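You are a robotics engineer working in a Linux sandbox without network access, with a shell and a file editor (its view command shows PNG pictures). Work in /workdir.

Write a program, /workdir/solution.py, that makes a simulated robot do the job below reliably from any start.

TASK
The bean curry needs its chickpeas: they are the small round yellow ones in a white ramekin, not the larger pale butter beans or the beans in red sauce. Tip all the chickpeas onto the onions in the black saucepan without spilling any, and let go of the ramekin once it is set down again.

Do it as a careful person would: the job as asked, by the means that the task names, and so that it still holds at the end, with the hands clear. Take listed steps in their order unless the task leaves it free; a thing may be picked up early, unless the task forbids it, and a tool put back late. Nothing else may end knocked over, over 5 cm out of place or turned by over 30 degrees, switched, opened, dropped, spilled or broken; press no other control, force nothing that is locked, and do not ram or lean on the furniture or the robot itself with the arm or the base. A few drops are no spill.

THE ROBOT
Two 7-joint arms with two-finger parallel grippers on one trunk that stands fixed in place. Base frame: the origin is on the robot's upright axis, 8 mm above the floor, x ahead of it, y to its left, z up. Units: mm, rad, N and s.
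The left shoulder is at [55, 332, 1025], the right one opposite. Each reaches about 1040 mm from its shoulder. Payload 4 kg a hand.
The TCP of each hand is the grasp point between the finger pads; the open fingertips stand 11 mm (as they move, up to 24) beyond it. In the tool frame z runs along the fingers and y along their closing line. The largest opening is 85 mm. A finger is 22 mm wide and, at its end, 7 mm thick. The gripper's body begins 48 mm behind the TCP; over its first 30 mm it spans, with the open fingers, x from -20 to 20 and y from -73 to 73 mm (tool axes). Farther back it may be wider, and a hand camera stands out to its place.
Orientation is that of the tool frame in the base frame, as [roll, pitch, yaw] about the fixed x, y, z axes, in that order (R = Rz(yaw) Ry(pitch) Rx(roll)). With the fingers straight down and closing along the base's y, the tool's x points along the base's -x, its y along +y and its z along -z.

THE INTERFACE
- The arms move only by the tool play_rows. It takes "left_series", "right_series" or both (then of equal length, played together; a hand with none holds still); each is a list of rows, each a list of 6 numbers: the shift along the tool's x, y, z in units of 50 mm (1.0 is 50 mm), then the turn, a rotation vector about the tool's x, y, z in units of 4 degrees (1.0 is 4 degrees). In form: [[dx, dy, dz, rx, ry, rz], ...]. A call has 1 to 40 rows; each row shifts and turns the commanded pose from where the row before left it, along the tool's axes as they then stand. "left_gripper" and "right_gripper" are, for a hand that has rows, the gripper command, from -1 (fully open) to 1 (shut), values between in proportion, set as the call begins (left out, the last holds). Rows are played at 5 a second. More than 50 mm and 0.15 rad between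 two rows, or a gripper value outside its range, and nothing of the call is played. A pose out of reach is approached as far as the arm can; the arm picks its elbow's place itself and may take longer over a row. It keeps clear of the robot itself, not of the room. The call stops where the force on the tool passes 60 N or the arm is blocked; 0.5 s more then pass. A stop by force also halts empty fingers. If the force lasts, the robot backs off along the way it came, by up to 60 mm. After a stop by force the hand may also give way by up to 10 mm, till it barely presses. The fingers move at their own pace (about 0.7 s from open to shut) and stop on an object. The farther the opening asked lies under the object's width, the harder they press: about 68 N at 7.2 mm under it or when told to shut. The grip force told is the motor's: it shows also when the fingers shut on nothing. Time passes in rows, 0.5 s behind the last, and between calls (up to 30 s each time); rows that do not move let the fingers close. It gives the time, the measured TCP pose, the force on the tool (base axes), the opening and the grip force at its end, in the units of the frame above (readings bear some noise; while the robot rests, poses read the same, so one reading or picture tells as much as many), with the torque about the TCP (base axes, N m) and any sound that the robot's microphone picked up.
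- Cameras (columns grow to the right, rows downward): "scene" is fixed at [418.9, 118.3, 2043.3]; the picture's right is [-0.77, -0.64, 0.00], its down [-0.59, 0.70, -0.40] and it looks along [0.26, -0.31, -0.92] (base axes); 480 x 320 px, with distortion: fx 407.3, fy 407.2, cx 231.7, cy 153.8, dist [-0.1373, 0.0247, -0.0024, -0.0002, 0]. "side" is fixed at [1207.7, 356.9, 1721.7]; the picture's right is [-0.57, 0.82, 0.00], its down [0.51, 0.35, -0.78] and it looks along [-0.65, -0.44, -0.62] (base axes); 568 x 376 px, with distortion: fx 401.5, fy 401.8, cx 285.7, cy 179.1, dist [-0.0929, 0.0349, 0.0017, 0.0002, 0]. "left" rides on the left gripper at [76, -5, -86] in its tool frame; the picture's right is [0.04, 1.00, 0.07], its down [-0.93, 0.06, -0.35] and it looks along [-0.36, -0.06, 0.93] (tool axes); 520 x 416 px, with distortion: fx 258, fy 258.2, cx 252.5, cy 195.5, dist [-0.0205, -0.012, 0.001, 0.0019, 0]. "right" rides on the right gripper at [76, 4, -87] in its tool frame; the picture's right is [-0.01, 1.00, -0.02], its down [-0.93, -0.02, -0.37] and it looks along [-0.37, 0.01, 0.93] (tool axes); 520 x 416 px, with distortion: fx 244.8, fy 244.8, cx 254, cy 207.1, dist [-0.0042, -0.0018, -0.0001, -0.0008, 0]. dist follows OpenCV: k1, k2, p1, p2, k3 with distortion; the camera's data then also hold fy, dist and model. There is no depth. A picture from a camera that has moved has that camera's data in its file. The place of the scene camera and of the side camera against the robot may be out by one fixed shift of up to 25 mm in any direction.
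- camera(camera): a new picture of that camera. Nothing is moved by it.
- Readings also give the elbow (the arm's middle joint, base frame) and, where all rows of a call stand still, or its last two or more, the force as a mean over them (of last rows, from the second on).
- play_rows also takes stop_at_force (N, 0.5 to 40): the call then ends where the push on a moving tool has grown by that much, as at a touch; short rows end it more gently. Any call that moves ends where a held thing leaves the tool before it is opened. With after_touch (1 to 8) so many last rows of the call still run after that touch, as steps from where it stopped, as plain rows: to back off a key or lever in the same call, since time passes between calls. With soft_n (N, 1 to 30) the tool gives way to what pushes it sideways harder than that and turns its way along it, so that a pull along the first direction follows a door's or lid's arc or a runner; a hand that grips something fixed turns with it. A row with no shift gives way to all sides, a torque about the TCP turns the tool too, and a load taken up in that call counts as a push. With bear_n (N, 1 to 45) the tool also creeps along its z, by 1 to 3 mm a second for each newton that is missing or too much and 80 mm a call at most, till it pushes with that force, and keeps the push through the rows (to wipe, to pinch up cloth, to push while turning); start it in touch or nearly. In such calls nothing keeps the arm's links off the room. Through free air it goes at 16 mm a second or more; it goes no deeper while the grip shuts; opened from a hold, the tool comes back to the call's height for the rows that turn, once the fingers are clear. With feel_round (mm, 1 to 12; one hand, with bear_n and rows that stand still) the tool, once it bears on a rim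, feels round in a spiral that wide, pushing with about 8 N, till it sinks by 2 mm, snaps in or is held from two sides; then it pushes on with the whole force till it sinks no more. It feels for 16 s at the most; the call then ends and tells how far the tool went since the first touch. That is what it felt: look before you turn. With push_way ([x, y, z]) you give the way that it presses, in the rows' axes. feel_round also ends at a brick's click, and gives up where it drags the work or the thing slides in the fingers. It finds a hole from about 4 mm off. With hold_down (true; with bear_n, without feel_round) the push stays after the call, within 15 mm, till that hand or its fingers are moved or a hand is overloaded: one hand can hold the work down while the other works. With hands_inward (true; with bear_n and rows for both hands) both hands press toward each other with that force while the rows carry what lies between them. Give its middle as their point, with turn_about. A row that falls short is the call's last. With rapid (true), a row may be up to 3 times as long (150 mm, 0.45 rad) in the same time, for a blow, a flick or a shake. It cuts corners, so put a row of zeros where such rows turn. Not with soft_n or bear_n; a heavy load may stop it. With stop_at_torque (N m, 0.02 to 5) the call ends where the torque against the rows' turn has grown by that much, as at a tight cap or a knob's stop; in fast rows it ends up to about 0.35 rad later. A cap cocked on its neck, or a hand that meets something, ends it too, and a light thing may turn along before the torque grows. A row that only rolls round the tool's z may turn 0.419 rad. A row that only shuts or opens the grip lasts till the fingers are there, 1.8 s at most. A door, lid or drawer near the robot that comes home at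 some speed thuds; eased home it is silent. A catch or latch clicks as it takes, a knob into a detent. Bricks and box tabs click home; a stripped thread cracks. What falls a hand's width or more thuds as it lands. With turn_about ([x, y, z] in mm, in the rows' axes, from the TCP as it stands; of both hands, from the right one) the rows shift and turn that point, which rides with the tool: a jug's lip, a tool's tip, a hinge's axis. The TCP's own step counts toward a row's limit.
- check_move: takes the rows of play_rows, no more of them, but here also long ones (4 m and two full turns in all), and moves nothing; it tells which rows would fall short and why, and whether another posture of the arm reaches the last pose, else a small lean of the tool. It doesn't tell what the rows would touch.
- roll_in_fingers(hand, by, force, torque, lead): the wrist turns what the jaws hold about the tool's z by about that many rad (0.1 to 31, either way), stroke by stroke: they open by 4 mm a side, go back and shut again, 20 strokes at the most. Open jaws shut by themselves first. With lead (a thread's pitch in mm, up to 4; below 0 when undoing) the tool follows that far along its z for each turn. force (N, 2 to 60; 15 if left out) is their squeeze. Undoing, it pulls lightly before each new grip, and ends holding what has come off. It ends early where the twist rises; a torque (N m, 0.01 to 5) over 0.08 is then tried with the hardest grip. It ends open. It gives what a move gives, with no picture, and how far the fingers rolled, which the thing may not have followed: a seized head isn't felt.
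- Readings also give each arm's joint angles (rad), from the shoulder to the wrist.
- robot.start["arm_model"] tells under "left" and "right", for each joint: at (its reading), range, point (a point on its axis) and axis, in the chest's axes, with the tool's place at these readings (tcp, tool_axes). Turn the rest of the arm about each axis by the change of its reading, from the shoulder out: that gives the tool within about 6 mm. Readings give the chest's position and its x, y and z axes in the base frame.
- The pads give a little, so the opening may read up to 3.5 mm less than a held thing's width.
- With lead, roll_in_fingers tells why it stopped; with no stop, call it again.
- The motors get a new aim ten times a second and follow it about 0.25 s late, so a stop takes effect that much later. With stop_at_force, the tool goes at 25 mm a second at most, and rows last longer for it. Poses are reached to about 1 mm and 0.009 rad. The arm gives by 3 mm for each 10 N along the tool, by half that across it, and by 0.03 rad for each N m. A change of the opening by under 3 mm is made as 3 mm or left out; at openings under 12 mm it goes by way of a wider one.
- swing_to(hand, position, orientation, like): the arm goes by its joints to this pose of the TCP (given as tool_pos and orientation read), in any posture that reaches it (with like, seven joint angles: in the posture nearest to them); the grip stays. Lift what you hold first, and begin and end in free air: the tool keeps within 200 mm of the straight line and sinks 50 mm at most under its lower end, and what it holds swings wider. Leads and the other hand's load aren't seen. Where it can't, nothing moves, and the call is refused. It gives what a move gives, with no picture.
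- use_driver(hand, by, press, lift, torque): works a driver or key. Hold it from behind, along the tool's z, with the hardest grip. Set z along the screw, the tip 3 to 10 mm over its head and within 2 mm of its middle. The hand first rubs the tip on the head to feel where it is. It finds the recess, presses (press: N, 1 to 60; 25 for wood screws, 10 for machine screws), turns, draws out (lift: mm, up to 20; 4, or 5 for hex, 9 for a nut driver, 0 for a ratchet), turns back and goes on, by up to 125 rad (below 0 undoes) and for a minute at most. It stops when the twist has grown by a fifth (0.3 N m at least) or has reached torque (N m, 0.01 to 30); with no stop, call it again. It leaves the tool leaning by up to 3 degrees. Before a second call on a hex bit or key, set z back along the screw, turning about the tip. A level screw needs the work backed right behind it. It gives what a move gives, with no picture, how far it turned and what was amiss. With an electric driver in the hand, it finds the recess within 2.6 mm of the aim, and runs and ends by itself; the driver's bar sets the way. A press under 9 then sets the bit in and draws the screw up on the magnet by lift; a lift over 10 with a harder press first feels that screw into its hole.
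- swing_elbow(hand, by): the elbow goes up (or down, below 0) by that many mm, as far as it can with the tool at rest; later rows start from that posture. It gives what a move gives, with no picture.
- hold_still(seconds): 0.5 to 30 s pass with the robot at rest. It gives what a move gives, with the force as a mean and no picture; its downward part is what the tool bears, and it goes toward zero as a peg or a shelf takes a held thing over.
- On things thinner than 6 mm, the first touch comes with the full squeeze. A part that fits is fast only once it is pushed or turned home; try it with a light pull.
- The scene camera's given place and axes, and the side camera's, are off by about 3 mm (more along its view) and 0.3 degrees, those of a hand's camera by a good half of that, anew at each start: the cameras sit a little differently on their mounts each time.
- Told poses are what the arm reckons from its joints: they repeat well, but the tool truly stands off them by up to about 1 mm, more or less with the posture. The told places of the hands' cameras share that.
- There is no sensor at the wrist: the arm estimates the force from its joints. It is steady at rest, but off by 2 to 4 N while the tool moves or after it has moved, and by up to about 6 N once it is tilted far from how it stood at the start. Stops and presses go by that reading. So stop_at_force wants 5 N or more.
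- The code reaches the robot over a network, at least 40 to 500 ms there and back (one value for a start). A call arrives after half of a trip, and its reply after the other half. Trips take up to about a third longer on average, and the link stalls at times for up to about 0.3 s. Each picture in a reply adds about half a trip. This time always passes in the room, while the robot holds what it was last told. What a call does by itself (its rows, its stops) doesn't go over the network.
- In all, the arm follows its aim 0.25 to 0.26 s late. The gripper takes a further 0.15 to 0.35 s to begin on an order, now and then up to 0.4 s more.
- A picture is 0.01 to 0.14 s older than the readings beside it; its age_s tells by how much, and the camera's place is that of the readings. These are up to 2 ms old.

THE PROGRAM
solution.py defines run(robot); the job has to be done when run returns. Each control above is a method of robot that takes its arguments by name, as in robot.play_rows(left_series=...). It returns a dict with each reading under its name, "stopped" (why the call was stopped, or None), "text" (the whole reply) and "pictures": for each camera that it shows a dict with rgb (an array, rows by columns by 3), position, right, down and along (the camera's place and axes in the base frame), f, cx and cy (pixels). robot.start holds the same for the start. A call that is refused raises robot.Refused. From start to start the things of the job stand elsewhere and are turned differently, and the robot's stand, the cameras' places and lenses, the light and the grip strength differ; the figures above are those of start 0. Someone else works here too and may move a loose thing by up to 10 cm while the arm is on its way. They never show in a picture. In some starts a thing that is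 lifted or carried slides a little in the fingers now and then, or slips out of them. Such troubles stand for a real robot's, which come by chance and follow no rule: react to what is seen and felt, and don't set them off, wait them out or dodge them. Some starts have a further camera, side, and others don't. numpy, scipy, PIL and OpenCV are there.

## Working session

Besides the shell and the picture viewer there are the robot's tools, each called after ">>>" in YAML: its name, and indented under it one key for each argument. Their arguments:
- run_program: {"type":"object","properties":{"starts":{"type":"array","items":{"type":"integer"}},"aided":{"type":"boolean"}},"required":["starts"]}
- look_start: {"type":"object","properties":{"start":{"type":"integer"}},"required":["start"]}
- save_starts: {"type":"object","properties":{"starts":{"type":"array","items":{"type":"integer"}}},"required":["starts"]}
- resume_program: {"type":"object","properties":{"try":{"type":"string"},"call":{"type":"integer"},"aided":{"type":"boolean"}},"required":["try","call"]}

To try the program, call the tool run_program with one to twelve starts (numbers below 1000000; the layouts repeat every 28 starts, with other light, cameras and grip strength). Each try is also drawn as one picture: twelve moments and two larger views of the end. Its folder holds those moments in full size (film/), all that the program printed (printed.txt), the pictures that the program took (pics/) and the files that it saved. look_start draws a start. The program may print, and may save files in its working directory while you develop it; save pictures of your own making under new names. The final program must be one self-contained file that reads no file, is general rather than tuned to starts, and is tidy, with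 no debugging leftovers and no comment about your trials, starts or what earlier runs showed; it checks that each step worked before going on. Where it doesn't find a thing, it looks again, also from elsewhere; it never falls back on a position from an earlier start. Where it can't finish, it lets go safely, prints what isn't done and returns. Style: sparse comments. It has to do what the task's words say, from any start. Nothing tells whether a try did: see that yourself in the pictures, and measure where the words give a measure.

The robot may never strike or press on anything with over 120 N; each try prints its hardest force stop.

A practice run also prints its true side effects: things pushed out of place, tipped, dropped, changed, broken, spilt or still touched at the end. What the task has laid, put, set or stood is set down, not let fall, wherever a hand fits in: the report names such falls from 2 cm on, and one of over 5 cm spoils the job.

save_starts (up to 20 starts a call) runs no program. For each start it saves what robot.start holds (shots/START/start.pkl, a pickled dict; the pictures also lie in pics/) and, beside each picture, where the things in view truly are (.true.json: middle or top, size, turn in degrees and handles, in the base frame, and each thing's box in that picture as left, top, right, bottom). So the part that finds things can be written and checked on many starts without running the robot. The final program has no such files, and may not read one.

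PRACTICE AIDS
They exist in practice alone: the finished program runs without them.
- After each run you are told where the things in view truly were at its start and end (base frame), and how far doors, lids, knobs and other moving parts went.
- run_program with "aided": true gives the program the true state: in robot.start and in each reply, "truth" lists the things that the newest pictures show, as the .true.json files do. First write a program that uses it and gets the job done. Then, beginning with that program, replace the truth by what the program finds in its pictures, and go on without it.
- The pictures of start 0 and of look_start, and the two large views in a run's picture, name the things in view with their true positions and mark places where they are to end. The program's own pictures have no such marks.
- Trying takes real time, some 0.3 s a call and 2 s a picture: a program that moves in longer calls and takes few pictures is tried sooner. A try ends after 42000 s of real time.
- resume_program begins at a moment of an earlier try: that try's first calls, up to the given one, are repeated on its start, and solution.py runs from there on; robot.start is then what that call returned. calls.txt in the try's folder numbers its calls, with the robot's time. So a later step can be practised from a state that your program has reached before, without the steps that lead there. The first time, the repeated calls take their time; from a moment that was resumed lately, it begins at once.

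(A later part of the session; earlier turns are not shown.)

```bash
cd /workdir && ls -la . src dev && wc -l src/*.py && cat src/a_geometry.py src/b_view.py
```

```text
.:
total 88
drwxr-xr-x 11 agent agent  4096 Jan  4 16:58 .
drwxr-xr-x 22 root  root   4096 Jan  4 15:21 ..
drwx------  3 agent agent  4096 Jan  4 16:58 .config
drwxr-xr-x  2 agent agent  4096 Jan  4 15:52 __pycache__
drwxr-xr-x  2 agent agent  4096 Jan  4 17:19 dev
drwxr-xr-x  2 agent agent  4096 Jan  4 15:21 pics
drwxr-xr-x 37 agent agent  4096 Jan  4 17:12 runs
drwxr-xr-x 38 agent agent  4096 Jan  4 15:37 shots
-rw-r--r--  1 agent agent 40936 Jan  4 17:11 solution.py
drwxr-xr-x  2 agent agent  4096 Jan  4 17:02 src
drwxr-xr-x  3 agent agent  4096 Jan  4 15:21 start0
drwxr-xr-x  2 agent agent  4096 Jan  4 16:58 tmp

dev:
total 80
drwxr-xr-x  2 agent agent 4096 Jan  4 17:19 .
drwxr-xr-x 11 agent agent 4096 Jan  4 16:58 ..
-rw-r--r--  1 agent agent 4377 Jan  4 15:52 aided.py
-rw-r--r--  1 agent agent 1699 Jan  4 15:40 base.py
-rw-r--r--  1 agent agent  915 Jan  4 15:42 cam.py
-rw-r--r--  1 agent agent 1752 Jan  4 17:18 data.py
-rw-r--r--  1 agent agent 1015 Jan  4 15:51 kin.py
-rw-r--r--  1 agent agent 4186 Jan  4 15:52 plan.py
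-rw-r--r--  1 agent agent  964 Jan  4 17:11 summ.py
-rw-r--r--  1 agent agent 1056 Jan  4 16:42 survey_run.py
-rw-r--r--  1 agent agent 1444 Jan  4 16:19 t_clear.py
-rw-r--r--  1 agent agent  829 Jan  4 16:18 t_held.py
-rw-r--r--  1 agent agent  599 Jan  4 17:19 t_jaw.py
-rw-r--r--  1 agent agent  592 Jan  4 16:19 t_left.py
-rw-r--r--  1 agent agent  867 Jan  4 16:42 t_pan.py
-rw-r--r--  1 agent agent  775 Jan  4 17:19 t_plan.py
-rw-r--r--  1 agent agent 1155 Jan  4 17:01 t_sv.py
-rw-r--r--  1 agent agent 2420 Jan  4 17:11 wrap.py

src:
total 68
drwxr-xr-x  2 agent agent 4096 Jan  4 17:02 .
drwxr-xr-x 11 agent agent 4096 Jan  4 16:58 ..
-rw-r--r--  1 agent agent 4215 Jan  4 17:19 a_geometry.py
-rw-r--r--  1 agent agent 5011 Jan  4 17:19 b_view.py
-rw-r--r--  1 agent agent 5296 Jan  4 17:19 c_cup.py
-rw-r--r--  1 agent agent 4679 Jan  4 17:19 d_pan.py
-rw-r--r--  1 agent agent 4883 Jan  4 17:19 e_room.py
-rw-r--r--  1 agent agent 5255 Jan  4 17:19 f_plan.py
-rw-r--r--  1 agent agent 2785 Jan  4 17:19 g_arm.py
-rw-r--r--  1 agent agent 7300 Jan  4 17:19 h_job.py
  123 src/a_geometry.py
   95 src/b_view.py
  103 src/c_cup.py
   89 src/d_pan.py
   97 src/e_room.py
   99 src/f_plan.py
   63 src/g_arm.py
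  178 src/h_job.py
  847 total
"""Tips the chickpeas from their ramekin onto the onions in the saucepan, then puts the ramekin back."""
from itertools import product
from operator import itemgetter

import cv2
import numpy as np
from scipy import ndimage as ndi
from scipy.spatial import cKDTree
from scipy.spatial.transform import Rotation

rad = np.radians
norm = np.linalg.norm
UP = np.array([0.0, 0.0, 1.0])

# Nominal sizes (mm); places and heights come from the cameras.
WORKTOP = 900.0
CUP_RADIUS, CUP_FOOT, CUP_HEIGHT, CUP_WALL = 43.2, 35.0, 57.0, 7.8
PAN_RADIUS, PAN_DEPTH, PAN_ABOVE_CUP = 114.0, 106.0, 98.0
SPOON_LENGTH, HANDLE_LENGTH, HANDLE_RISE = 315.0, 190.0, 32.0

FULL_OPENING, WRIST_LENGTH, WRIST_REACH = 85.0, 310.0, 722.0
GRIP_PITCH, CARRY_PITCH = rad(35), rad(22)
RIM_FROM_GRIP = np.array([7.0, 0.0, 19.5])
TILTS, FLOW_TILT = rad(np.arange(20, 121, 10)), rad(80)
CLEAR_HEIGHT = 1250.0
ELBOW_UP = [0.4, 0, 1.4, 0, 0.5, 0]  # joints 2 to 7

# Where the hands look from: x, y, z, azimuth and pitch in degrees. Each waits at its last one.
LOOKOUTS = {
    "right": [(480, -330, 1290, 15, 37), (540, -110, 1290, -10, 40), (570, -300, 1290, 35, 42),
              (560, -500, 1290, 55, 36), (400, -500, 1290, 35, 27)],
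    "left": [(470, 250, 1270, -15, 40), (540, 20, 1270, -25, 42), (610, 90, 1240, -5, 42),
             (610, 200, 1240, -10, 42), (610, 310, 1240, -25, 42), (420, 380, 1290, -40, 22)],
}
LOOKOUT_CHANGES = [(0, 0, 0, 0, 0), (-30, 30, 0, 5, 2), (10, -35, -10, -5, -2), (-70, 0, 20, 0, 5), (0, 50, 0, 12, 0)]


class Trouble(Exception):
    """A step did not work; the message tells which."""


def need(found, what):
    if found is None:
        raise Trouble(f"{what} could not be found")
    return found


# ---------------------------------------------------------------- geometry

def unit(v):
    return v / norm(v, axis=-1, keepdims=True)


def heading(angle):
    return np.stack([np.cos(angle), np.sin(angle), np.zeros_like(angle)], -1)


def bearing(v):
    return np.arctan2(v[1], v[0])


def spokes(n):
    return heading(np.arange(n) * 2 * np.pi / n)


def turn(vector):
    return cv2.Rodrigues(np.asarray(vector, float))[0]


def turn_between(a, b):
    return Rotation.from_matrix(a.T @ b).as_rotvec()


def tool_frame(azimuth, pitch, roll=0.0):
    """Fingers toward azimuth, pitched down; at roll 0 the camera is on top."""
    z = np.cos(pitch) * heading(azimuth) - np.sin(pitch) * UP
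    y = heading(azimuth - np.pi / 2)
    return np.column_stack([np.cross(y, z), y, z]) @ turn([0, 0, roll])


def between(start, ends, step, angle):
    """Poses from start through all the ends, at most step and angle apart."""
    poses = []
    for p, frame in ends:
        w = turn_between(start[1], frame)
        n = int(max(1, np.ceil(norm(p - start[0]) / step), np.ceil(norm(w) / angle)))
        poses += [(start[0] + (p - start[0]) * t, start[1] @ turn(w * t)) for t in np.arange(1, n + 1) / n]
        start = (p, frame)
    return poses


def at_height(p, z):
    return np.array([p[0], p[1], z])


def lattice(*axes):
    return np.stack(np.meshgrid(*axes, indexing="ij"), -1).astype(float)


def box(lo, hi, step=11):
    points = lattice(*[np.linspace(a, b, int(np.ceil(abs(b - a) / step)) + 1) for a, b in zip(lo, hi)])
    return points[(np.isclose(points, lo) | np.isclose(points, hi)).any(-1)]


def tube(radius, z0, z1, step=14):
    ring = radius * spokes(int(2 * np.pi * radius / step))
    return np.vstack([ring + z * UP for z in np.arange(z0, z1 + 1, step)])


def distance_to_segment(points, a, b):
    t = np.clip((points - a) @ (b - a) / ((b - a) @ (b - a)), 0, 1)
    return norm(points - a - t[..., None] * (b - a), axis=-1)


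# The hand's surface in its tool frame.
JAWS = [box(np.multiply(lo, [1, s, 1]), np.multiply(hi, [1, s, 1])) for s in (1, -1) for lo, hi in
        [([-11, 41, -34], [11, 53, 12]), ([-20, 30, -48], [20, 53, -33]),
         ([-19, 53, -48], [19, 70, -39]), ([-20, 0, -80], [20, 73, -48])]]
HAND = np.vstack(JAWS + [tube(39, -125, -65), tube(43, -260, -130), tube(55, -350, -265, 20),
                         box([-59, -19, -120], [-35, 19, -73]), box([60, -20, -115], [100, 20, -78]),
                         box([35, -47, -168], [83, 47, -133])])


# ---------------------------------------------------------------- pictures

class View:
    """A picture in log colours with its camera; pose is that of the hand that carries the camera."""

    def __init__(self, picture, pose=None):
        self.origin = np.array(picture["position"], float)
        self.axes = np.array([picture["right"], picture["down"], picture["along"]], float)
        self.focal = np.array([picture["f"], picture.get("fy", picture["f"])], float)
        self.middle = np.array([picture["cx"], picture["cy"]], float)
        self.matrix = np.array([[self.focal[0], 0, self.middle[0]], [0, self.focal[1], self.middle[1]], [0, 0, 1]])
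        rgb = np.asarray(picture["rgb"], np.float32)
        self.size = rgb.shape[1::-1]
        dist = np.array(picture.get("dist", np.zeros(5)), float)
        maps = cv2.initUndistortRectifyMap(self.matrix, dist, None, self.matrix, self.size, cv2.CV_32FC1)
        rgb = cv2.remap(rgb, *maps, cv2.INTER_CUBIC, borderMode=cv2.BORDER_REPLICATE)
        self.colour = np.log(cv2.GaussianBlur(rgb.clip(0), (0, 0), 0.7) + 12)
        self.grey = self.colour.mean(-1)
        self.white = self.colour @ np.array([-0.55, -0.2, 1.0], np.float32)
        self.open = np.ones(self.grey.shape, np.float32)
        if pose is not None:
            for part in JAWS[0], np.vstack(JAWS[1:4]), JAWS[4], np.vstack(JAWS[5:]):
                outline = cv2.convexHull(self.project(part @ pose[1].T + pose[0]).astype(np.int32))
                cv2.fillConvexPoly(self.open, outline, 0)
            self.open = cv2.erode(self.open, np.ones((13, 13)))

    def project(self, points):
        local = (points - self.origin) @ self.axes.T
        return (local[..., :2] / np.maximum(local[..., 2:], 1) * self.focal + self.middle).clip(-2e4, 2e4)

    def sample(self, image, points):
        """The image's values at points in space; zero outside the picture."""
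        uv = self.project(points).reshape(-1, 2).astype(np.float32)
        rows = np.pad(uv, ((0, -len(uv) % 1024), (0, 0))).reshape(-1, 1024, 2)
        values = cv2.remap(image, rows, None, cv2.INTER_LINEAR)
        return values.reshape(-1, *image.shape[2:])[:len(uv)].reshape(points.shape[:-1] + image.shape[2:])

    def sees(self, points):
        return self.sample(self.open, points) > 0.99

    def pixel_size(self, point):
        return (point - self.origin) @ self.axes[2] / self.focal[0]


def peaks(score, size, floor, most):
    found = np.argwhere((score == ndi.maximum_filter(score, size)) & (score > floor))
    return [tuple(i) for i in found[np.argsort(-score[tuple(found.T)])][:most]]


def ring_normals(view, centre, radius, out):
    """The rays to a level ring, and the outward directions across it as the camera sees it."""
    ray = unit(centre + radius * out - view.origin)
    across = unit(np.cross(ray, np.cross(UP, out)))
    return ray, across * np.sign((across * out).sum(-1, keepdims=True))


def fit_edges(pictures, outline, spread, reach, contrast):
    """Fits outline(view, x) to where the images fall off; gives x and the share of the outline that agrees."""
    spread = np.array(spread, float)
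    x = np.zeros(len(spread))
    share = 0.0
    for width in reach * np.array([1, 1, 0.6, 0.4, 0.29, 0.21]):
        slopes, gaps, weights, agree, expected = [], [], [], 0, 0
        for view, image in pictures:
            points, ways, use = outline(view, x)
            use &= view.sees(points)
            expected += use.sum()
            if use.sum() < 8:
                continue
            pixel = view.pixel_size(points.mean(0))
            span = max(width, 1.5 * pixel)
            offsets = np.linspace(-span, span, 41)
            line = points[use, None] + ways[use, None] * offsets[:, None]
            half = ways[use, None] * max(pixel, 0.6)
            drop = (view.sample(image, line - half) - view.sample(image, line + half)) / contrast
            best = (drop * np.exp(-0.3 * (offsets / span) ** 2)).argmax(1)
            strength = drop[np.arange(len(best)), best] * (best > 0) * (best < 40)
            slopes.append(np.transpose([((outline(view, x + d)[0] - points) * ways).sum(-1)[use] / d.sum()
                                        for d in np.diag(spread * 1e-3)]))
            gaps.append(offsets[best])
            weights.append(np.clip(strength, 0, 1) / max(0.5, pixel))
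            agree += ((strength > 0.3) & (np.abs(offsets[best]) < max(reach / 7, 0.8 * pixel))).sum()
        if not slopes:
            return x, 0.0
        slopes, gaps, weights = np.vstack(slopes), np.concatenate(gaps), np.concatenate(weights)
        step = np.zeros_like(x)
        for scale in np.geomspace(width, max(0.6, 0.2 * width), 6):
            w = weights / (1 + ((gaps - slopes @ step) / scale) ** 2)
            step = np.linalg.lstsq(np.vstack([slopes * w[:, None], np.diag(1 / spread)]),
                                   np.r_[gaps * w, -x / spread], rcond=None)[0]
        x = x + step
        share = agree / expected
    return x, share
```

```bash
cd /workdir && cat src/f_plan.py
```

```text
# ---------------------------------------------------------------- planning

def ramekin_in_hand(slide, lean):
    """The held ramekin's surface in the tool frame."""
    rings = [((1 - t) * CUP_RADIUS + t * CUP_FOOT) * spokes(24) - t * CUP_HEIGHT * UP for t in np.linspace(0, 1, 6)]
    return (np.vstack(rings) + RIM_FROM_GRIP) @ tool_frame(0.0, GRIP_PITCH - lean) + [slide, 0, 0]


class Grasp:
    """The poses for taking the ramekin across its middle from one direction."""

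    def __init__(self, cup, azimuth, travel_height):
        self.cup, self.azimuth, self.travel_height = cup, azimuth, travel_height
        self.frame = tool_frame(azimuth, GRIP_PITCH)

    def pose(self, back=0, up=0):
        return self.cup - turn(self.azimuth * UP) @ RIM_FROM_GRIP - back * self.frame[:, 2] + up * UP, self.frame

    def ready(self):
        return at_height(self.pose(110)[0], self.travel_height + 55), tool_frame(self.azimuth, CARRY_PITCH)

    def approach(self):
        return [(at_height(self.pose(110)[0], self.travel_height - 20), self.frame), self.pose(110, 20), self.pose(65)]

    def lifted(self):
        return at_height(self.pose(15)[0], self.travel_height), tool_frame(self.azimuth, CARRY_PITCH)

    def path(self):
        return self.approach() + [self.pose(), self.pose(up=40), self.lifted()]


def best_grasp(scene, arm):
    """The cost and the grasp that keeps farthest from other things, of those in reach."""
    natural = bearing(scene.cup - arm.shoulder)
    options = [(np.inf, None)]
    for aside in rad(np.arange(-65, 66, 2.5)):
        grasp = Grasp(scene.cup, natural + aside, scene.travel_height)
        stretch = max(arm.stretch(*pose) for pose in [grasp.ready()] + grasp.path())
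        if stretch > WRIST_REACH:
            continue
        swept = np.vstack([HAND @ grasp.frame.T + grasp.pose(back)[0] for back in range(0, 111, 22)])
        clearance = scene.clearance(swept)
        crowding = sum(12 for relief in scene.round_cup if relief.lift_needed(swept) > 0)
        if clearance > -5:
            cost = 150 * np.exp(-clearance / 9) + crowding + 10 * aside ** 2 + 0.3 * max(0, stretch - WRIST_REACH + 30)
            options.append((cost, grasp))
    return min(options, key=itemgetter(0))


def pour_frame(azimuth, pitch, side, tilt):
    """The tool frame that tilts the held ramekin this far by rolling it to one side."""
    cosine = (np.cos(tilt) - np.sin(GRIP_PITCH) * np.sin(pitch)) / (np.cos(GRIP_PITCH) * np.cos(pitch))
    return tool_frame(azimuth, pitch, side * np.arccos(np.clip(cosine, -1, 1)))


def pour_options(scene, arm, relief):
    """Costs and poses of pours that keep the lip low, over the middle of the pan and away from the spoon."""
    body = np.vstack([HAND, ramekin_in_hand(0, 0), ramekin_in_hand(10, rad(15))])
    rim, axis = np.array([RIM_FROM_GRIP, UP]) @ tool_frame(0.0, GRIP_PITCH)
    spots = lattice(np.arange(-60, 61, 15), np.arange(-60, 61, 15), [0]).reshape(-1, 3)
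    spots = scene.pan + spots[norm(spots, axis=1) < 62]
    for aside, pitch, side in product(rad([0, -12, 12, -25, 25, -40, 40]), rad([15, 20]), (1, -1)):
        azimuth = bearing(scene.pan - arm.shoulder) + aside
        frames = np.array([pour_frame(azimuth, pitch, side, tilt) for tilt in TILTS])
        flowing = pour_frame(azimuth, pitch, side, FLOW_TILT)
        mouth = flowing @ axis
        lip = flowing @ rim + CUP_RADIUS * unit(mouth * mouth[2] - UP)
        places = (spots - lip) * [1, 1, 0]
        heights = np.maximum([relief.lift_needed(places[:, None] + body @ f.T) for f in frames], scene.pan[2] + 30)
        paths = places + ndi.maximum_filter1d(heights, 3, axis=0)[..., None] * UP
        stretch = arm.stretch(paths, frames[:, None])
        stream = spots[:, None, :2] + np.outer([0, 35, 50], unit(mouth[:2]))
        to_spoon = distance_to_segment(stream, scene.spoon[0][:2], scene.spoon[1][:2]).min(1)
        fall = heights[np.abs(TILTS - FLOW_TILT) < rad(25)].mean(0) + lip[2] - scene.pan[2]
        cost = 0.6 * fall + norm(stream[:, 1] - scene.pan[:2], axis=1) ** 2 / 50 + (55 - to_spoon).clip(0)
        cost += (stretch.max(0) - WRIST_REACH + 40).clip(0) + (400 - stretch.min(0)).clip(0)
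        cost += 15 * abs(aside) + 25 * max(0, side * aside)  # a wrist bent this way has less roll left
        best = cost.argmin()
        above = at_height(places[best], scene.travel_height), tool_frame(azimuth, CARRY_PITCH)
        yield cost[best], [above] + list(zip(paths[:, best], frames))


def with_spare_roll(poses):
    """The poses of a pour and one that rolls on beyond them, as a margin to the wrist's limits."""
    position, frame = poses[-1]
    return poses + [(position, frame @ turn(0.3 * unit(turn_between(poses[-2][1], frame))))]


def make_plan(scene, arms):
    """The arm and the grasp that cost least together with a pour, and that arm's pours, the best first."""
    plans = []
    for arm in arms:
        cost, grasp = best_grasp(scene, arm)
        if grasp:
            pours = sorted(pour_options(scene, arm), key=itemgetter(0))[:14]
            plans.append((cost + pours[0][0] + arm.handicap, arm, grasp, [poses for _, poses in pours]))
    return need(min(plans, key=itemgetter(0), default=None), "a clear way to take the ramekin")[1:]
```

```bash
cd /workdir && cat src/g_arm.py src/h_job.py; cat dev/wrap.py
```

```text
# ---------------------------------------------------------------- the arms

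class Arm:
    def __init__(self, robot, name):
        self.robot, self.name = robot, name
        model = robot.start["arm_model"][name]
        self.shoulder = np.add(robot.start["chest position"], model["point"][1])
        self.swivel_sense = np.sign(model["axis"][0][2])
        self.handicap = 0
        self.read(robot.start)

    def read(self, reply):
        self.pose = (np.array(reply[f"{self.name}_tool_pos"], float),
                     Rotation.from_euler("xyz", reply[f"{self.name}_orientation"]).as_matrix())
        self.opening = reply[f"{self.name}_grip_width"]
        return reply

    def series(self, poses):
        rows = [np.r_[frame.T @ (q - p) / 50, turn_between(frame, next_frame) / rad(4)].tolist()
                for (p, frame), (q, next_frame) in zip([self.pose] + poses, poses)]
        return {f"{self.name}_series": rows}

    def expect(self, reply, pose):
        self.read(reply)
        if reply["stopped"]:
            raise Trouble(f"the {self.name} arm was stopped ({reply['stopped']})")
        if norm(self.pose[0] - pose[0]) > 12 or norm(turn_between(self.pose[1], pose[1])) > 0.08:
            raise Trouble(f"the {self.name} arm fell short")

    def play(self, poses):
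        for i in range(0, len(poses), 40):
            part = poses[i:i + 40]
            self.expect(self.robot.play_rows(**self.series(part)), part[-1])

    def move(self, *ends, step=35, angle=0.12):
        self.play(between(self.pose, ends, step, angle))

    def stretch(self, position, frame):
        return norm(position - WRIST_LENGTH * frame[..., 2] - self.shoulder, axis=-1)

    def reaches(self, poses):
        return "fall short" not in self.robot.check_move(**self.series(poses))["text"]

    def swing(self, pose):
        angles = Rotation.from_matrix(pose[1]).as_euler("xyz").tolist()
        like = [float(self.swivel_sense * bearing(pose[0] - WRIST_LENGTH * pose[1][:, 2] - self.shoulder)), *ELBOW_UP]
        self.expect(self.robot.swing_to(hand=self.name, position=pose[0].tolist(), orientation=angles, like=like), pose)

    def lower_to_touch(self, height):
        poses = between(self.pose, [(at_height(self.pose[0], height), self.pose[1])], 2.5, 0.1)
        return bool(self.read(self.robot.play_rows(**self.series(poses[:40]), stop_at_force=7))["stopped"])

    def set_opening(self, opening):
        order = {f"{self.name}_gripper": float(1 - 2 * opening / FULL_OPENING)}
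        self.read(self.robot.play_rows(**self.series([self.pose] * 3), **order))

    def grips(self):
        return 1.6 * CUP_FOOT < self.opening < FULL_OPENING - 1

    def look(self):
        return View(self.robot.camera(camera=self.name)["pictures"][self.name], self.pose)


# ---------------------------------------------------------------- the job

def lookout(place, change):
    x, y, z, azimuth, pitch = np.add(place, change, dtype=float)
    return np.array([x, y, z]), tool_frame(rad(azimuth), rad(pitch))


class Job:
    def __init__(self, robot):
        self.arms = [Arm(robot, name) for name in LOOKOUTS]
        self.scene = self.arm = self.grasp = self.pours = self.doubted_pan = None
        self.holding = self.poured = False

    def survey(self, change):
        for arm in self.arms:
            if arm.pose[0][2] < CLEAR_HEIGHT - 30:
                arm.move((at_height(arm.pose[0], CLEAR_HEIGHT), arm.pose[1]))
            arm.swing(lookout(LOOKOUTS[arm.name][0], change))
        views = []
        for arm in self.arms:
            views.append(arm.look())
            for place in LOOKOUTS[arm.name][1:]:
                arm.move(lookout(place, change))
                views.append(arm.look())
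        self.scene = Scene(views)
        self.arm, self.grasp, self.pours = make_plan(self.scene, self.arms)

    def pick_up(self):
        arm, grasp = self.arm, self.grasp
        arm.swing(grasp.ready())
        if not any(arm.reaches(grasp.path() + with_spare_roll(poses)) for poses in self.pours):
            arm.handicap += 100
            raise Trouble(f"the {arm.name} arm could not reach all that it had to")
        views = []
        for stage in range(3):
            arm.move(grasp.approach()[stage])
            views.append(arm.look())
            centre, share = fit_ramekin(views[-1:], grasp.cup)
            if share < 0.5 or norm(centre - self.scene.cup) > 18:
                raise Trouble("the ramekin was not where it had been seen")
            grasp.cup, _ = fit_ramekin(views, centre)
        arm.move(grasp.pose(), step=8)
        arm.set_opening(0)
        self.check_grip()
        self.carry(grasp.pose(up=40), step=9)
        self.carry(grasp.lifted(), step=22)

    def check_grip(self):
        self.holding = self.arm.grips()
        if not self.holding:
            raise Trouble("the ramekin was not in the hand")

    def check_pan(self):
        """Looks with the free hand, unless a new survey has already refuted its doubt."""
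        pan = self.scene.pan
        if self.doubted_pan is None or norm(pan - self.doubted_pan) > 10:
            free = next(arm for arm in self.arms if arm is not self.arm)
            if pan_has_moved(free.look(), pan, self.scene.radius):
                self.doubted_pan = pan
                raise Trouble("the saucepan was not where it had been seen")

    def carry(self, *ends, **pace):
        self.arm.move(*ends, **pace)
        self.check_grip()

    def look_inside(self):
        position, frame = self.arm.pose
        return yellowness_inside(self.arm.look(), position + frame @ (RIM_FROM_GRIP @ tool_frame(0.0, GRIP_PITCH)))

    def pour(self):
        arm = self.arm
        for above, *poses in self.pours:
            if not arm.reaches([above] + with_spare_roll(poses)):
                continue
            self.carry(above, step=24, angle=0.07)
            self.check_pan()
            full = self.look_inside()
            for shakes in (0, 2, 4):
                if not self.tip(above, poses, shakes):
                    break
                if is_emptied(full, self.look_inside()):
                    self.poured = True
                    return
            else:
                raise Trouble("some chickpeas stayed in the ramekin")
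        raise Trouble("no way to tip the ramekin was in reach")

    def tip(self, above, poses, shakes):
        """Tips the ramekin and rights it again; turns back before anything flows if the rest is out of reach."""
        safe, flowing = poses[:4], poses[4:]
        self.carry(*safe, step=18, angle=0.08)
        if not self.arm.reaches(with_spare_roll(flowing)):
            self.carry(above)
            return False
        self.arm.play(between(self.arm.pose, flowing, 15, 0.042)
                      + between(poses[-1], poses[-2:] * shakes, 15, 0.14) + poses[-1:] * 5)
        highest = max(p[2] for p, _ in poses) + 8
        self.carry(*[(at_height(p, highest), frame) for p, frame in poses[-2::-3]], above, angle=0.14)
        return True

    def overhead(self, higher=0):
        position, frame = self.arm.pose
        return at_height(position, self.grasp.travel_height + higher), tool_frame(bearing(frame[:, 2]), CARRY_PITCH)

    def set_down(self):
        arm, grasp = self.arm, self.grasp
        if norm((arm.pose[0] - grasp.pose()[0])[:2]) > 40:
            self.carry(self.overhead(), grasp.lifted(), step=32)
        self.carry(grasp.pose(up=18), step=22)
        height = grasp.pose()[0][2]
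        for _ in range(3):
            if arm.lower_to_touch(height - 25) and arm.pose[0][2] < height + 10:
                self.let_go()
                return
        raise Trouble("the ramekin did not come to rest on the worktop")

    def let_go(self):
        # In steps, so that a ramekin that has slid askew settles gently.
        for opening in np.arange(self.arm.opening + 4, FULL_OPENING - 3, 4):
            self.arm.set_opening(opening)
        self.arm.set_opening(FULL_OPENING)
        self.holding = False

    def withdraw(self):
        """Takes the open hand away and returns what it sees on its way."""
        arm, grasp = self.arm, self.grasp
        views = []
        if arm.opening < FULL_OPENING - 2:
            arm.set_opening(FULL_OPENING)
        if norm(arm.pose[0] - grasp.pose()[0]) < 60:
            arm.move((arm.pose[0] - 80 * arm.pose[1][:, 2], arm.pose[1]), step=12)
            views.append(arm.look())
        arm.move(self.overhead(55))
        arm.swing(lookout(LOOKOUTS[arm.name][-1], 0))
        return views

    def attempt(self, change):
        self.survey(change)
        self.pick_up()
        self.pour()
        self.set_down()

    def recover(self, failures):
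        """Puts down what the hand holds and takes the hand away; returns what it sees on its way."""
        for _ in range(3):
            try:
                if self.holding and self.arm.grips():
                    self.set_down()
                self.holding = False
                return self.withdraw() if self.arm else []
            except failures as reason:
                print(f"While clearing the hand, {reason}.")
                if self.holding and norm(self.arm.pose[0] - self.grasp.pose()[0]) < 30:
                    self.let_go()
        return []


def run(robot):
    job = Job(robot)
    failures = (Trouble, robot.Refused)
    for change in LOOKOUT_CHANGES:
        try:
            job.attempt(change)
        except failures as reason:
            print(f"A step failed: {reason}.")
        views = job.recover(failures)
        if job.poured or job.holding:
            break
    if not job.poured:
        print("Not done: the chickpeas are not all in the saucepan.")
    if job.holding:
        print("Not done: the ramekin could not be set down.")
    elif job.poured and fit_ramekin(views, job.grasp.cup, filled=False)[1] < 0.4:
        print("Not done: the chickpeas are poured, but the ramekin is not seen upright in its place.")
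    elif job.poured:
        print("Done: the chickpeas are in the saucepan and the ramekin is back in its place.")


import pickle,time,builtins
_run=run
class Spy:
    def __init__(s,robot): s.r=robot;s.start=robot.start;s.Refused=robot.Refused;s.log=open('log.txt','w');s.pics=[];s.T={};s.pose={}
    def __getattr__(s,name):
        def call(**kw):
            t0=time.process_time();r=getattr(s.r,name)(**kw)
            for t in r.get('truth',[]):
                n=t['name']
                if n in s.T and norm(np.subtract(t['centre'],s.T[n]['centre']))>2.5 and n!='chickpea ramekin': print('MOVED',n,s.T[n]['centre'],t['centre'],file=s.log)
                s.T[n]=t
            h=kw.get('hand') or kw.get('camera') or ('left' if 'left_series' in kw else 'right')
            if name=='camera': s.pics.append((h,r['pictures'][h],s.pose[h],dict(s.T)));print('camera',h,len(s.pics)-1,file=s.log)
            elif name=='check_move': print('check',h,len(kw[h+'_series']),r['text'][:150],file=s.log)
            else:
                s.pose[h]=(np.array(r[h+'_tool_pos']),Rotation.from_euler('xyz',r[h+'_orientation']).as_matrix());c=s.T.get('chickpea ramekin')
                print(name[:5],h,len(kw.get(h+'_series',[])),'t',r['time'],r[h+'_tool_pos'],'w',r[h+'_grip_width'],'F',round(norm(r[h+'_force'])),'el',round(r[h+'_elbow'][2]),'q',np.round(r[h+'_joint angles'],1).tolist(),r['stopped'] or '',
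                      *((( (c['centre']-s.pose[h][0])@s.pose[h][1]).round().tolist(),c['tilt']) if c else ()),file=s.log)
            s.log.flush();return r
        return call
def run(robot):
    spy=Spy(robot);np.set_printoptions(precision=2,suppress=True,linewidth=200);G=globals()
    def watch(name,fmt):
        f=G[name]
        def g(*a,**k):
            r=f(*a,**k);m=fmt(r,*a,**k)
            if m: print(name.upper(),*m,file=spy.log)
            return r
        G[name]=g
    watch('make_plan',lambda r,sc,arms:(r[0].name,'az',np.degrees(r[1].azimuth).round(),'pour az',np.degrees(bearing(r[2][0][0][1][:,2])).round(),r[2][0][-1][0]-sc.pan,'cup',sc.cup,'pan',sc.pan,round(sc.radius,1)))
    watch('fit_ramekin',lambda r,v,*a,**k:(len(v),*r) if len(spy.pics)>11 and v and norm(v[-1].origin-spy.pics[-1][1]['position'])<1 and spy.pics[-1][2][0][0]>480 else None)
    watch('fit_pan',lambda r,v,*a:(len(v),r[0],round(r[1],1),round(r[2],2)))
    watch('is_emptied',lambda r,a,b:(r,np.array([np.median(a),np.median(b),b.max()])))
    try: _run(spy)
    finally: spy.log.close();pickle.dump(spy.pics,open('pics.pkl','wb'))
```

```bash
cd /workdir && cat src/c_cup.py src/d_pan.py src/e_room.py; cat dev/data.py dev/t_plan.py dev/summ.py
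```

```text
# ---------------------------------------------------------------- ramekins

def rim_outline(view, centre, radius, filled):
    """Points where the white rim ends, the directions that lead off the white, and which of them show."""
    out = spokes(72)
    ray, across = ring_normals(view, centre, radius, out)
    facing = (ray * unit(out - 0.12 * UP)).sum(-1)
    rounding = 2 * (across - out)
    points = centre + np.vstack([radius * out + rounding, (radius - CUP_WALL) * out - rounding])
    return points, np.vstack([across, -across]), np.r_[facing > -0.02, filled & (facing < -0.2)]


def fit_ramekin(views, centre, height_spread=5.0, filled=True):
    """The middle of an upright ramekin's rim, and how well it fits."""
    def outline(view, x):
        return rim_outline(view, centre + x[:3], CUP_RADIUS + x[3], filled)

    x, share = fit_edges([(v, v.white) for v in views], outline, (20, 20, height_spread, 0.25), 7.0, 0.08)
    return centre + x[:3], share


def rim_candidates(view, height):
    """Places where a level white ring of a ramekin's size shows at about this height."""
    cell = 2.0
    plane = lattice(np.arange(400, 1150, cell), np.arange(-800, 800, cell), [height])[:, :, 0]
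    white = cv2.GaussianBlur(view.sample(view.white, plane), (0, 0), 0.8)
    seen = cv2.erode(view.sees(plane).astype(np.float32), np.ones((7, 7)))
    slope = np.stack(np.gradient(white), -1)
    slope *= (seen / (norm(slope, axis=-1) + 0.02))[..., None]
    offset = lattice(np.arange(-25, 26), np.arange(-25, 26)) * cell
    r = norm(offset, axis=-1) + 1e-6
    edge, wall = [np.exp(-0.5 * ((r - at) / 1.5) ** 2) for at in (CUP_RADIUS, CUP_RADIUS - 0.6 * CUP_WALL)]
    score = sum(cv2.filter2D(slope[..., k], -1, -edge * offset[..., k] / r / edge.sum()) for k in (0, 1))
    inside = r < 0.6 * CUP_RADIUS
    score *= np.clip(cv2.filter2D(white, -1, wall / wall.sum() - inside / inside.sum()) / 0.15, 0, 1)
    return [plane[i] for i in peaks(score * seen, 15, 0.15, 14)]


def contents(view, centre):
    """How red and how yellow the filling is against the white rim, and the spacing of its beans in mm."""
    ray = unit(centre - view.origin)
    side = unit(np.cross(ray, view.axes[1]))
    points = centre - 14 * UP + lattice(np.arange(-45, 46), np.arange(-45, 46)) @ [side, np.cross(ray, side)]
    rays = points - view.origin
    inside = norm(view.origin + rays * (centre[2] - view.origin[2]) / rays[..., 2:] - centre, axis=-1) < 34
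    rim = centre + (CUP_RADIUS - CUP_WALL / 2) * spokes(60)
    white = ndi.gaussian_filter(view.sample(view.white, points), 2.5)
    darker = np.percentile(white[inside], 25)
    inside &= white <= darker + 0.35 * max(0, np.median(view.sample(view.white, rim)) - darker)
    patch = view.sample(view.colour, points)
    red, green, blue = np.median(patch[inside], 0) - np.median(view.sample(view.colour, rim), 0)
    bumps = -ndi.gaussian_laplace(patch[..., :2].mean(-1), 1.6)
    beans = ((bumps == ndi.maximum_filter(bumps, 5)) & inside & (bumps > 0)).sum()
    return red - green, green - blue, np.sqrt(inside.sum() / max(beans, 1))


def closest_views(views, centre, most=4):
    """The nearest views that show all of a ramekin's rim."""
    clear = [v for v in views if v.sees(centre + CUP_RADIUS * spokes(12)).all()]
    return sorted(clear, key=lambda v: norm(v.origin - centre))[:most]


def find_ramekins(views, height):
    """The rims' middles of the filled, upright ramekins that show alike in most views."""
    found = []
    for view in views:
        for guess in rim_candidates(view, height):
            near = closest_views(views, guess)
            if view not in near or any(norm(guess - other) < CUP_RADIUS for other in found):
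                continue
            centre, share = fit_ramekin([view], guess)
            if share < 0.55 or norm(centre - guess) > 35:
                continue
            alike = [v for v in near if fit_ramekin([v], centre)[1] > 0.55]
            if len(alike) >= max(2, len(near) - 1):
                centre, share = fit_ramekin(alike, centre, 20)
                if share > 0.55 and abs(centre[2] - height) < 30:
                    found.append(centre)
    return found


def choose_chickpeas(views, ramekins):
    """The ramekin with the yellowest and finest filling, or None if none could be chickpeas."""
    ranked = []
    for centre in ramekins:
        red, yellow, grain = np.median([contents(v, centre) for v in closest_views(views, centre)], 0)
        if yellow > 0.15 and red < 0.85 * yellow and 6 < grain < 14:
            ranked.append((yellow - 0.5 * red - 0.06 * grain, centre))
    return max(ranked, key=itemgetter(0))[1] if ranked else None


def yellowness_inside(view, rim):
    """How yellow each square millimetre is, looking down into the ramekin with this rim."""
    ray = unit(rim - view.origin)
    side = unit(np.cross(view.axes[1], ray))
    offset = lattice(np.arange(-21, 22), np.arange(-21, 22))
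    patch = view.sample(view.colour, rim + (offset + [0, 3]) @ [side, np.cross(ray, side)])
    return ndi.gaussian_filter(patch[..., :2].mean(-1) - patch[..., 2], 1.0)[norm(offset, axis=-1) < 21]


def is_emptied(before, after):
    drop = np.median(before) - np.median(after)
    return drop > 0.15 and (after > np.median(after) + 0.55 * drop).sum() < 8


# ---------------------------------------------------------------- saucepan and spoon

def shows_in_pan(view, offsets, centres):
    """Whether points inside a pan, given from the middle of its rim, show through its mouth."""
    ray = centres + offsets - view.origin
    return norm(offsets - ray * offsets[..., 2:] / ray[..., 2:], axis=-1) < PAN_RADIUS - 6


def pan_likeness(view, centres):
    """How much brighter the onions and the background are than the wall, were the pan's rim there."""
    def mean_of(image, offsets, use):
        use = use & view.sees(centres + offsets)
        return (view.sample(image, centres + offsets) * use).sum(-1) / np.maximum(use.sum(-1), 1), use.sum(-1) > 4

    centres = centres[..., None, :]
    out = spokes(24)
    wall = np.vstack([(PAN_RADIUS - 6) * out - depth * UP for depth in (14, 42, 70)])
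    floor = np.vstack([r * spokes(n) for r, n in ((25, 6), (50, 12), (72, 18))]) - PAN_DEPTH * UP
    far = ((centres + PAN_RADIUS * out - view.origin) * out).sum(-1) > 0
    dark, wall_shows = mean_of(view.grey, wall, shows_in_pan(view, wall, centres))
    square, _ = mean_of(view.grey ** 2, wall, shows_in_pan(view, wall, centres))
    onions, floor_shows = mean_of(view.grey, floor, shows_in_pan(view, floor, centres))
    behind, rim_shows = mean_of(view.grey, (PAN_RADIUS + 14) * out, far)
    likeness = np.minimum(onions, behind + 0.3) - dark - np.sqrt(np.abs(square - dark ** 2))
    return likeness * (wall_shows & floor_shows & rim_shows)


def fit_pan(views, centre, radius, height_spread=15.0, radius_spread=3.0):
    """The middle and the radius of the pan's rim, from its far edge, and how well they fit."""
    def outline(view, x):
        out = spokes(120)
        ray, across = ring_normals(view, centre + x[:3], radius + x[3], out)
        return centre + x[:3] + (radius + x[3]) * out, across, (ray * out).sum(-1) > 0

    x, share = fit_edges([(v, -v.grey) for v in views], outline, (30, 30, height_spread, radius_spread), 16.0, 0.25)
    return centre + x[:3], radius + x[3], share


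def find_pan(views, height):
    """The middle and the radius of the rim of a black pan with a pale filling, or None."""
    plane = lattice(np.arange(400, 1100, 14), np.arange(-800, 800, 14), [height])[:, :, 0]
    likeness = np.array([pan_likeness(v, plane) for v in views])
    for i, j in peaks(likeness.sum(0), 9, 0.8, 3):
        clear = [v for v, score in zip(views, likeness[:, i, j]) if score > 0.25]
        if len(clear) >= 2:
            centre, radius, share = fit_pan(clear, plane[i, j], PAN_RADIUS)
            if share > 0.35 and abs(centre[2] - height) < 30:
                return centre, radius
    return None


def stick_likeness(views, points, width, centre):
    """How much each row of points, in or above the pan, looks like an even stick that differs from both its sides."""
    total = count = 0
    for view in views:
        use = view.sees(points) & ((points[..., 2] > centre[2]) | shows_in_pan(view, points - centre, centre))
        side = width * unit(np.cross(points[:, -1:] - points[:, :1], points - view.origin))
        middle, left, right = view.sample(view.colour, np.stack([points, points - side, points + side]))
        alike = ((middle - left) * (middle - right)).sum(-1)
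        contrast = np.sign(alike) * np.sqrt(np.abs(alike))
        uneven = norm(np.gradient(middle, axis=1), axis=-1)
        total = total + ((contrast.clip(-0.3, 0.6) - uneven.clip(0, 0.6)) * use).sum(-1)
        count = count + use.sum(-1)
    return total / (count + 10)


def find_spoon(views, centre, radius):
    """The two ends of a spoon that leans from the pan's floor over its rim, or None."""
    toward, skew = rad(lattice(np.arange(0, 360, 1.5), np.arange(-75, 76, 3))).reshape(-1, 2).T
    bowl = centre + (radius - 20) * heading(toward + np.pi + skew) - (PAN_DEPTH - 3) * UP
    along = SPOON_LENGTH * unit(centre + (radius - 4) * heading(toward) + 6 * UP - bowl)
    score = stick_likeness(views, bowl[:, None] + along[:, None] * np.linspace(0.25, 0.96, 28)[:, None], 11, centre)
    best = score.argmax()
    return np.array([bowl[best], bowl[best] + along[best]]) if score[best] > 0.1 else None


def find_handle(views, centre, radius):
    """The direction of the pan's handle."""
    ways = spokes(180)
    out = np.linspace(50, HANDLE_LENGTH - 25, 22)
    points = centre + ways[:, None] * (radius + out[:, None]) + np.interp(out, [40, 110], [2, 22])[:, None] * UP
    return ways[stick_likeness(views, points, 22, centre).argmax()]


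def pan_has_moved(view, centre, radius):
    now, _, share = fit_pan([view], centre, radius, 0.1, 0.1)
    return share < 0.33 or norm(now - centre) > 16


# ---------------------------------------------------------------- obstacles

def sweep_heights(view, others, worktop):
    """Points of the view whose height the other views make plain."""
    def blur(image):
        return cv2.blur(image, (7, 7))

    def detail(v):
        return (v.colour - cv2.GaussianBlur(v.colour, (0, 0), 3)) * v.open[..., None]

    def dot(a, b):
        return blur(cv2.transform(a * b, np.ones((1, 3))))

    def from_plane(v, z):
        return v.matrix @ v.axes @ np.column_stack([[1, 0, 0], [0, 1, 0], z * UP - v.origin])

    heights = worktop + np.arange(-8, 190, 4.0)
    own, details = detail(view), [detail(v) for v in others]
    power = dot(own, own) + 1e-3
    match = []
    for z in heights:
        warped = [cv2.warpPerspective(d, from_plane(view, z) @ np.linalg.inv(from_plane(v, z)), view.size)
                  for v, d in zip(others, details)]
        alike = np.array([dot(own, w) / np.sqrt(power * (dot(w, w) + 1e-3)) for w in warped])
        match.append((alike.sum(0) - alike.min(0)) / (len(others) - 1))
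    best = np.argmax(match, 0)
    rival = np.where(np.abs(heights[:, None, None] - heights[best]) > 20, match, 0).max(0)
    row, column = np.nonzero((np.max(match, 0) > np.maximum(0.65, rival + 0.15)) & (view.open > 0))
    rays = np.column_stack([column, row, np.ones(len(row))]) @ np.linalg.inv(view.matrix).T @ view.axes
    return view.origin + rays * ((heights[best[row, column]] - view.origin[2]) / rays[:, 2])[:, None]


def find_neighbours(views, cup):
    """Points on whatever stands round the ramekin."""
    near = closest_views(views, cup, 5)
    if len(near) < 3:
        return np.zeros((0, 3))
    clouds = [sweep_heights(v, [w for w in near if w is not v], cup[2] - CUP_HEIGHT) for v in near[:3]]
    points = np.vstack(clouds)
    apart = norm((points - cup)[:, :2], axis=1)
    points = points[(apart > CUP_RADIUS + 16) & (apart < 350) & (points[:, 2] > cup[2] - CUP_HEIGHT + 30)]
    confirmed = sum(cKDTree(cloud).query_ball_point(points, 6, return_length=True) >= 5 for cloud in clouds)
    return points[confirmed >= 2]


class Relief:
    """A height map of points, grown by a margin."""
    CORNER, CELL, SHAPE = np.array([100, -900]), 3, (380, 600)

    def __init__(self, points, margin):
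        heights = np.zeros(self.SHAPE, np.float32)
        np.maximum.at(heights, self.cells(points), points[:, 2])
        steps = self.CELL * np.arange(-(margin // self.CELL), margin // self.CELL + 1)
        ball = margin ** 2 - (lattice(steps, steps) ** 2).sum(-1)
        self.heights = ndi.grey_dilation(heights, footprint=ball >= 0, structure=np.sqrt(ball.clip(0)))

    def cells(self, points):
        return tuple(np.rint((points[..., k] - self.CORNER[k]) / self.CELL).astype(int).clip(0, self.SHAPE[k] - 1)
                     for k in (0, 1))

    def lift_needed(self, points):
        return (self.heights[self.cells(points)] - points[..., 2]).max(-1)


def strip(a, b, half_width):
    across = np.arange(-half_width, half_width + 1, 2)[:, None, None] * unit(np.cross(b - a, UP))
    return (np.linspace(a, b, int(norm(b - a) / 2)) + across).reshape(-1, 3)


class Scene:
    """What the views show: the chickpea ramekin (cup), the saucepan and what is in the way."""

    def __init__(self, views):
        ramekins = find_ramekins(views, WORKTOP + CUP_HEIGHT)
        self.cup = need(choose_chickpeas(views, ramekins), "the chickpeas")
        self.pan, self.radius = need(find_pan(views, self.cup[2] + PAN_ABOVE_CUP), "the saucepan")
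        self.spoon = need(find_spoon(views, self.pan, self.radius), "the spoon in the saucepan")
        self.travel_height = self.pan[2] + 135
        way = find_handle(views, self.pan, self.radius)
        handle = self.pan + np.outer([self.radius, self.radius + HANDLE_LENGTH], way) + HANDLE_RISE * UP
        spoon = self.spoon + 13 * UP
        rim = [self.pan + (self.radius + r) * spokes(360) for r in (-3, 0, 3)]
        self.over_pan = Relief(np.vstack(rim + [strip(*handle, 18), strip(*spoon, 10)]), 15)
        neighbours = find_neighbours(views, self.cup)
        self.round_cup = [Relief(neighbours, margin) for margin in (1, 9)]
        self.posts = np.array([[*self.pan, self.radius + 2]]
                              + [[*c, CUP_RADIUS - 1] for c in ramekins if c is not self.cup]
                              + [[*p, 18] for p in np.linspace(*handle, 10)]
                              + [[*p, 12] for p in np.linspace(*spoon, 20)[10:]])

    def clearance(self, points):
        """The least distance from the points to the pan, its handle, the spoon and the other ramekins."""
        beside = norm(points[:, None, :2] - self.posts[:, :2], axis=-1) - self.posts[:, 3]
        above = points[:, None, 2] - self.posts[:, 2]
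        return (np.hypot(beside.clip(0), above.clip(0)) + np.minimum(np.maximum(beside, above), 0)).min()
import pickle,glob,numpy as np
def load(pat='runs/00[45]_*'):
    for d in sorted(glob.glob(pat)):
        if '004_' in d: continue
        P=pickle.load(open(d+'/pics.pkl','rb'));V={}
        for tag,cam,pic,r in P:
            if tag=='start': continue
            V[tag,cam]=(pic,r['pose'].get(cam),{t['name']:t for t in r['truth']})
        hand=[c for t,c in V if t=='hover'][0]
        yield d.split('start')[1],hand,V
def show(v,c,mm,size=380,curves=(),img=None):
    u=v.project(c);half=mm/v.pixel_size(c);S=size/2/half
    M=np.array([[S,0,size/2-u[0]*S],[0,S,size/2-u[1]*S]])
    if img is None: img=(((np.exp(v.colour)-12).clip(0,255)/255)**.65*255)[...,::-1]
    im=cv2.warpAffine(img.astype(np.float32),M,(size,size),flags=cv2.INTER_CUBIC).clip(0,255).astype(np.uint8)
    if im.ndim==2: im=cv2.cvtColor(im,cv2.COLOR_GRAY2BGR)
    for P,col in zip(curves,[(0,255,0),(0,0,255),(255,0,0),(0,255,255)]*5):
        for q in v.project(P): cv2.circle(im,tuple(int(round(a)) for a in (q-u)*S+size/2),1,col,-1)
    return im
def sheet(ims,n,name='tmp/m.png'):
    while len(ims)%n: ims.append(ims[0]*0)
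    cv2.imwrite(name,np.vstack([np.hstack(ims[i:i+n]) for i in range(0,len(ims),n)]))
def surveys(pat='runs/*/survey.pkl'):
    for f in sorted(glob.glob(pat)):
        P,T=pickle.load(open(f,'rb'))
        yield f.split('start')[1].split('/')[0],[View(p,pose) for n,p,pose in P],T
def pan_truth(T):
    p=T['black saucepan'];c=np.array(p['centre'])-91.5*heading(rad(p['yaw']));c[2]=p['foot_top_z'][0]+114
    sp=T['wooden spoon'];m=np.array(sp['centre']);u=unit(np.array(sp['handles'][0])-m)
    return c,p['yaw'],m-157*u,m+157*u
def runviews(d,a=0,b=11):
    return [View(p,pose) for h,p,pose,T in pickle.load(open(d+'/pics.pkl','rb'))[a:b]]
import sys,types,time
np.set_printoptions(precision=0,suppress=True,linewidth=200)
rb=types.SimpleNamespace(start=pickle.load(open('shots/0/start.pkl','rb')));arms=[Arm(rb,n) for n in LOOKOUTS];print([a.swivel_sense for a in arms])
def sets():
    for s,vs,T in surveys(): yield s,vs
    for d in sorted(glob.glob('runs/007*5')+glob.glob('runs/007*9')+glob.glob('runs/008*106')): yield d,runviews(d)
for s,vs in sets():
    t0=time.time();sc=Scene(vs);o=[]
    for a in arms:
        c,g=best_grasp(sc,a);p=sorted(c for c,_ in pour_options(sc,a))
        o+=[a.name,round(c,0)]+([round(np.degrees(g.azimuth)),round(sc.clearance(np.vstack([HAND@g.frame.T+g.pose(b)[0] for b in range(0,111,22)])))] if g else [])+[np.array(p)[[0,1,4,13]]]
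    print(s,*o,round(time.time()-t0))
import sys,glob,re
for d in sorted(glob.glob('runs/'+sys.argv[1]+'_*')):
    L=open(d+'/log.txt').read().split('\n');i=[k for k,l in enumerate(L) if l.startswith('MAKE_PLAN')]
    if not i: print(d,'no plan');continue
    M=L[i[0]:];g=lambda k:[l for l in M if l.startswith(k)]
    held=[l for l in g('play') if float(re.search(r' w (\S+)',l).group(1))<83];t=[float(re.search(r' t (\S+)',l).group(1)) for l in held]
    print(d[5:],len(i),M[0][10:].split('cup')[0],'el',min(int(re.search(r' el (\S+)',l).group(1)) for l in g('play')),'F',max(int(re.search(r' F (\S+)',l).group(1)) for l in g('play')),
      'w',[re.search(r' w (\S+)',l).group(1) for l in (held[:1]+[l for l in held if 'stopped' in l])],'hold',round(t[-1]-t[0]) if t else None,'short',sum('short' in l for l in g('check')),
      'cup',[l.split()[-1][:4] for l in g('FIT_RAMEKIN 1')][1:6],'pan',[l.split()[-1] for l in L if l.startswith('FIT_PAN')],*[l[11:] for l in g('IS_EMP')],*g('MOVED')[:2])
```

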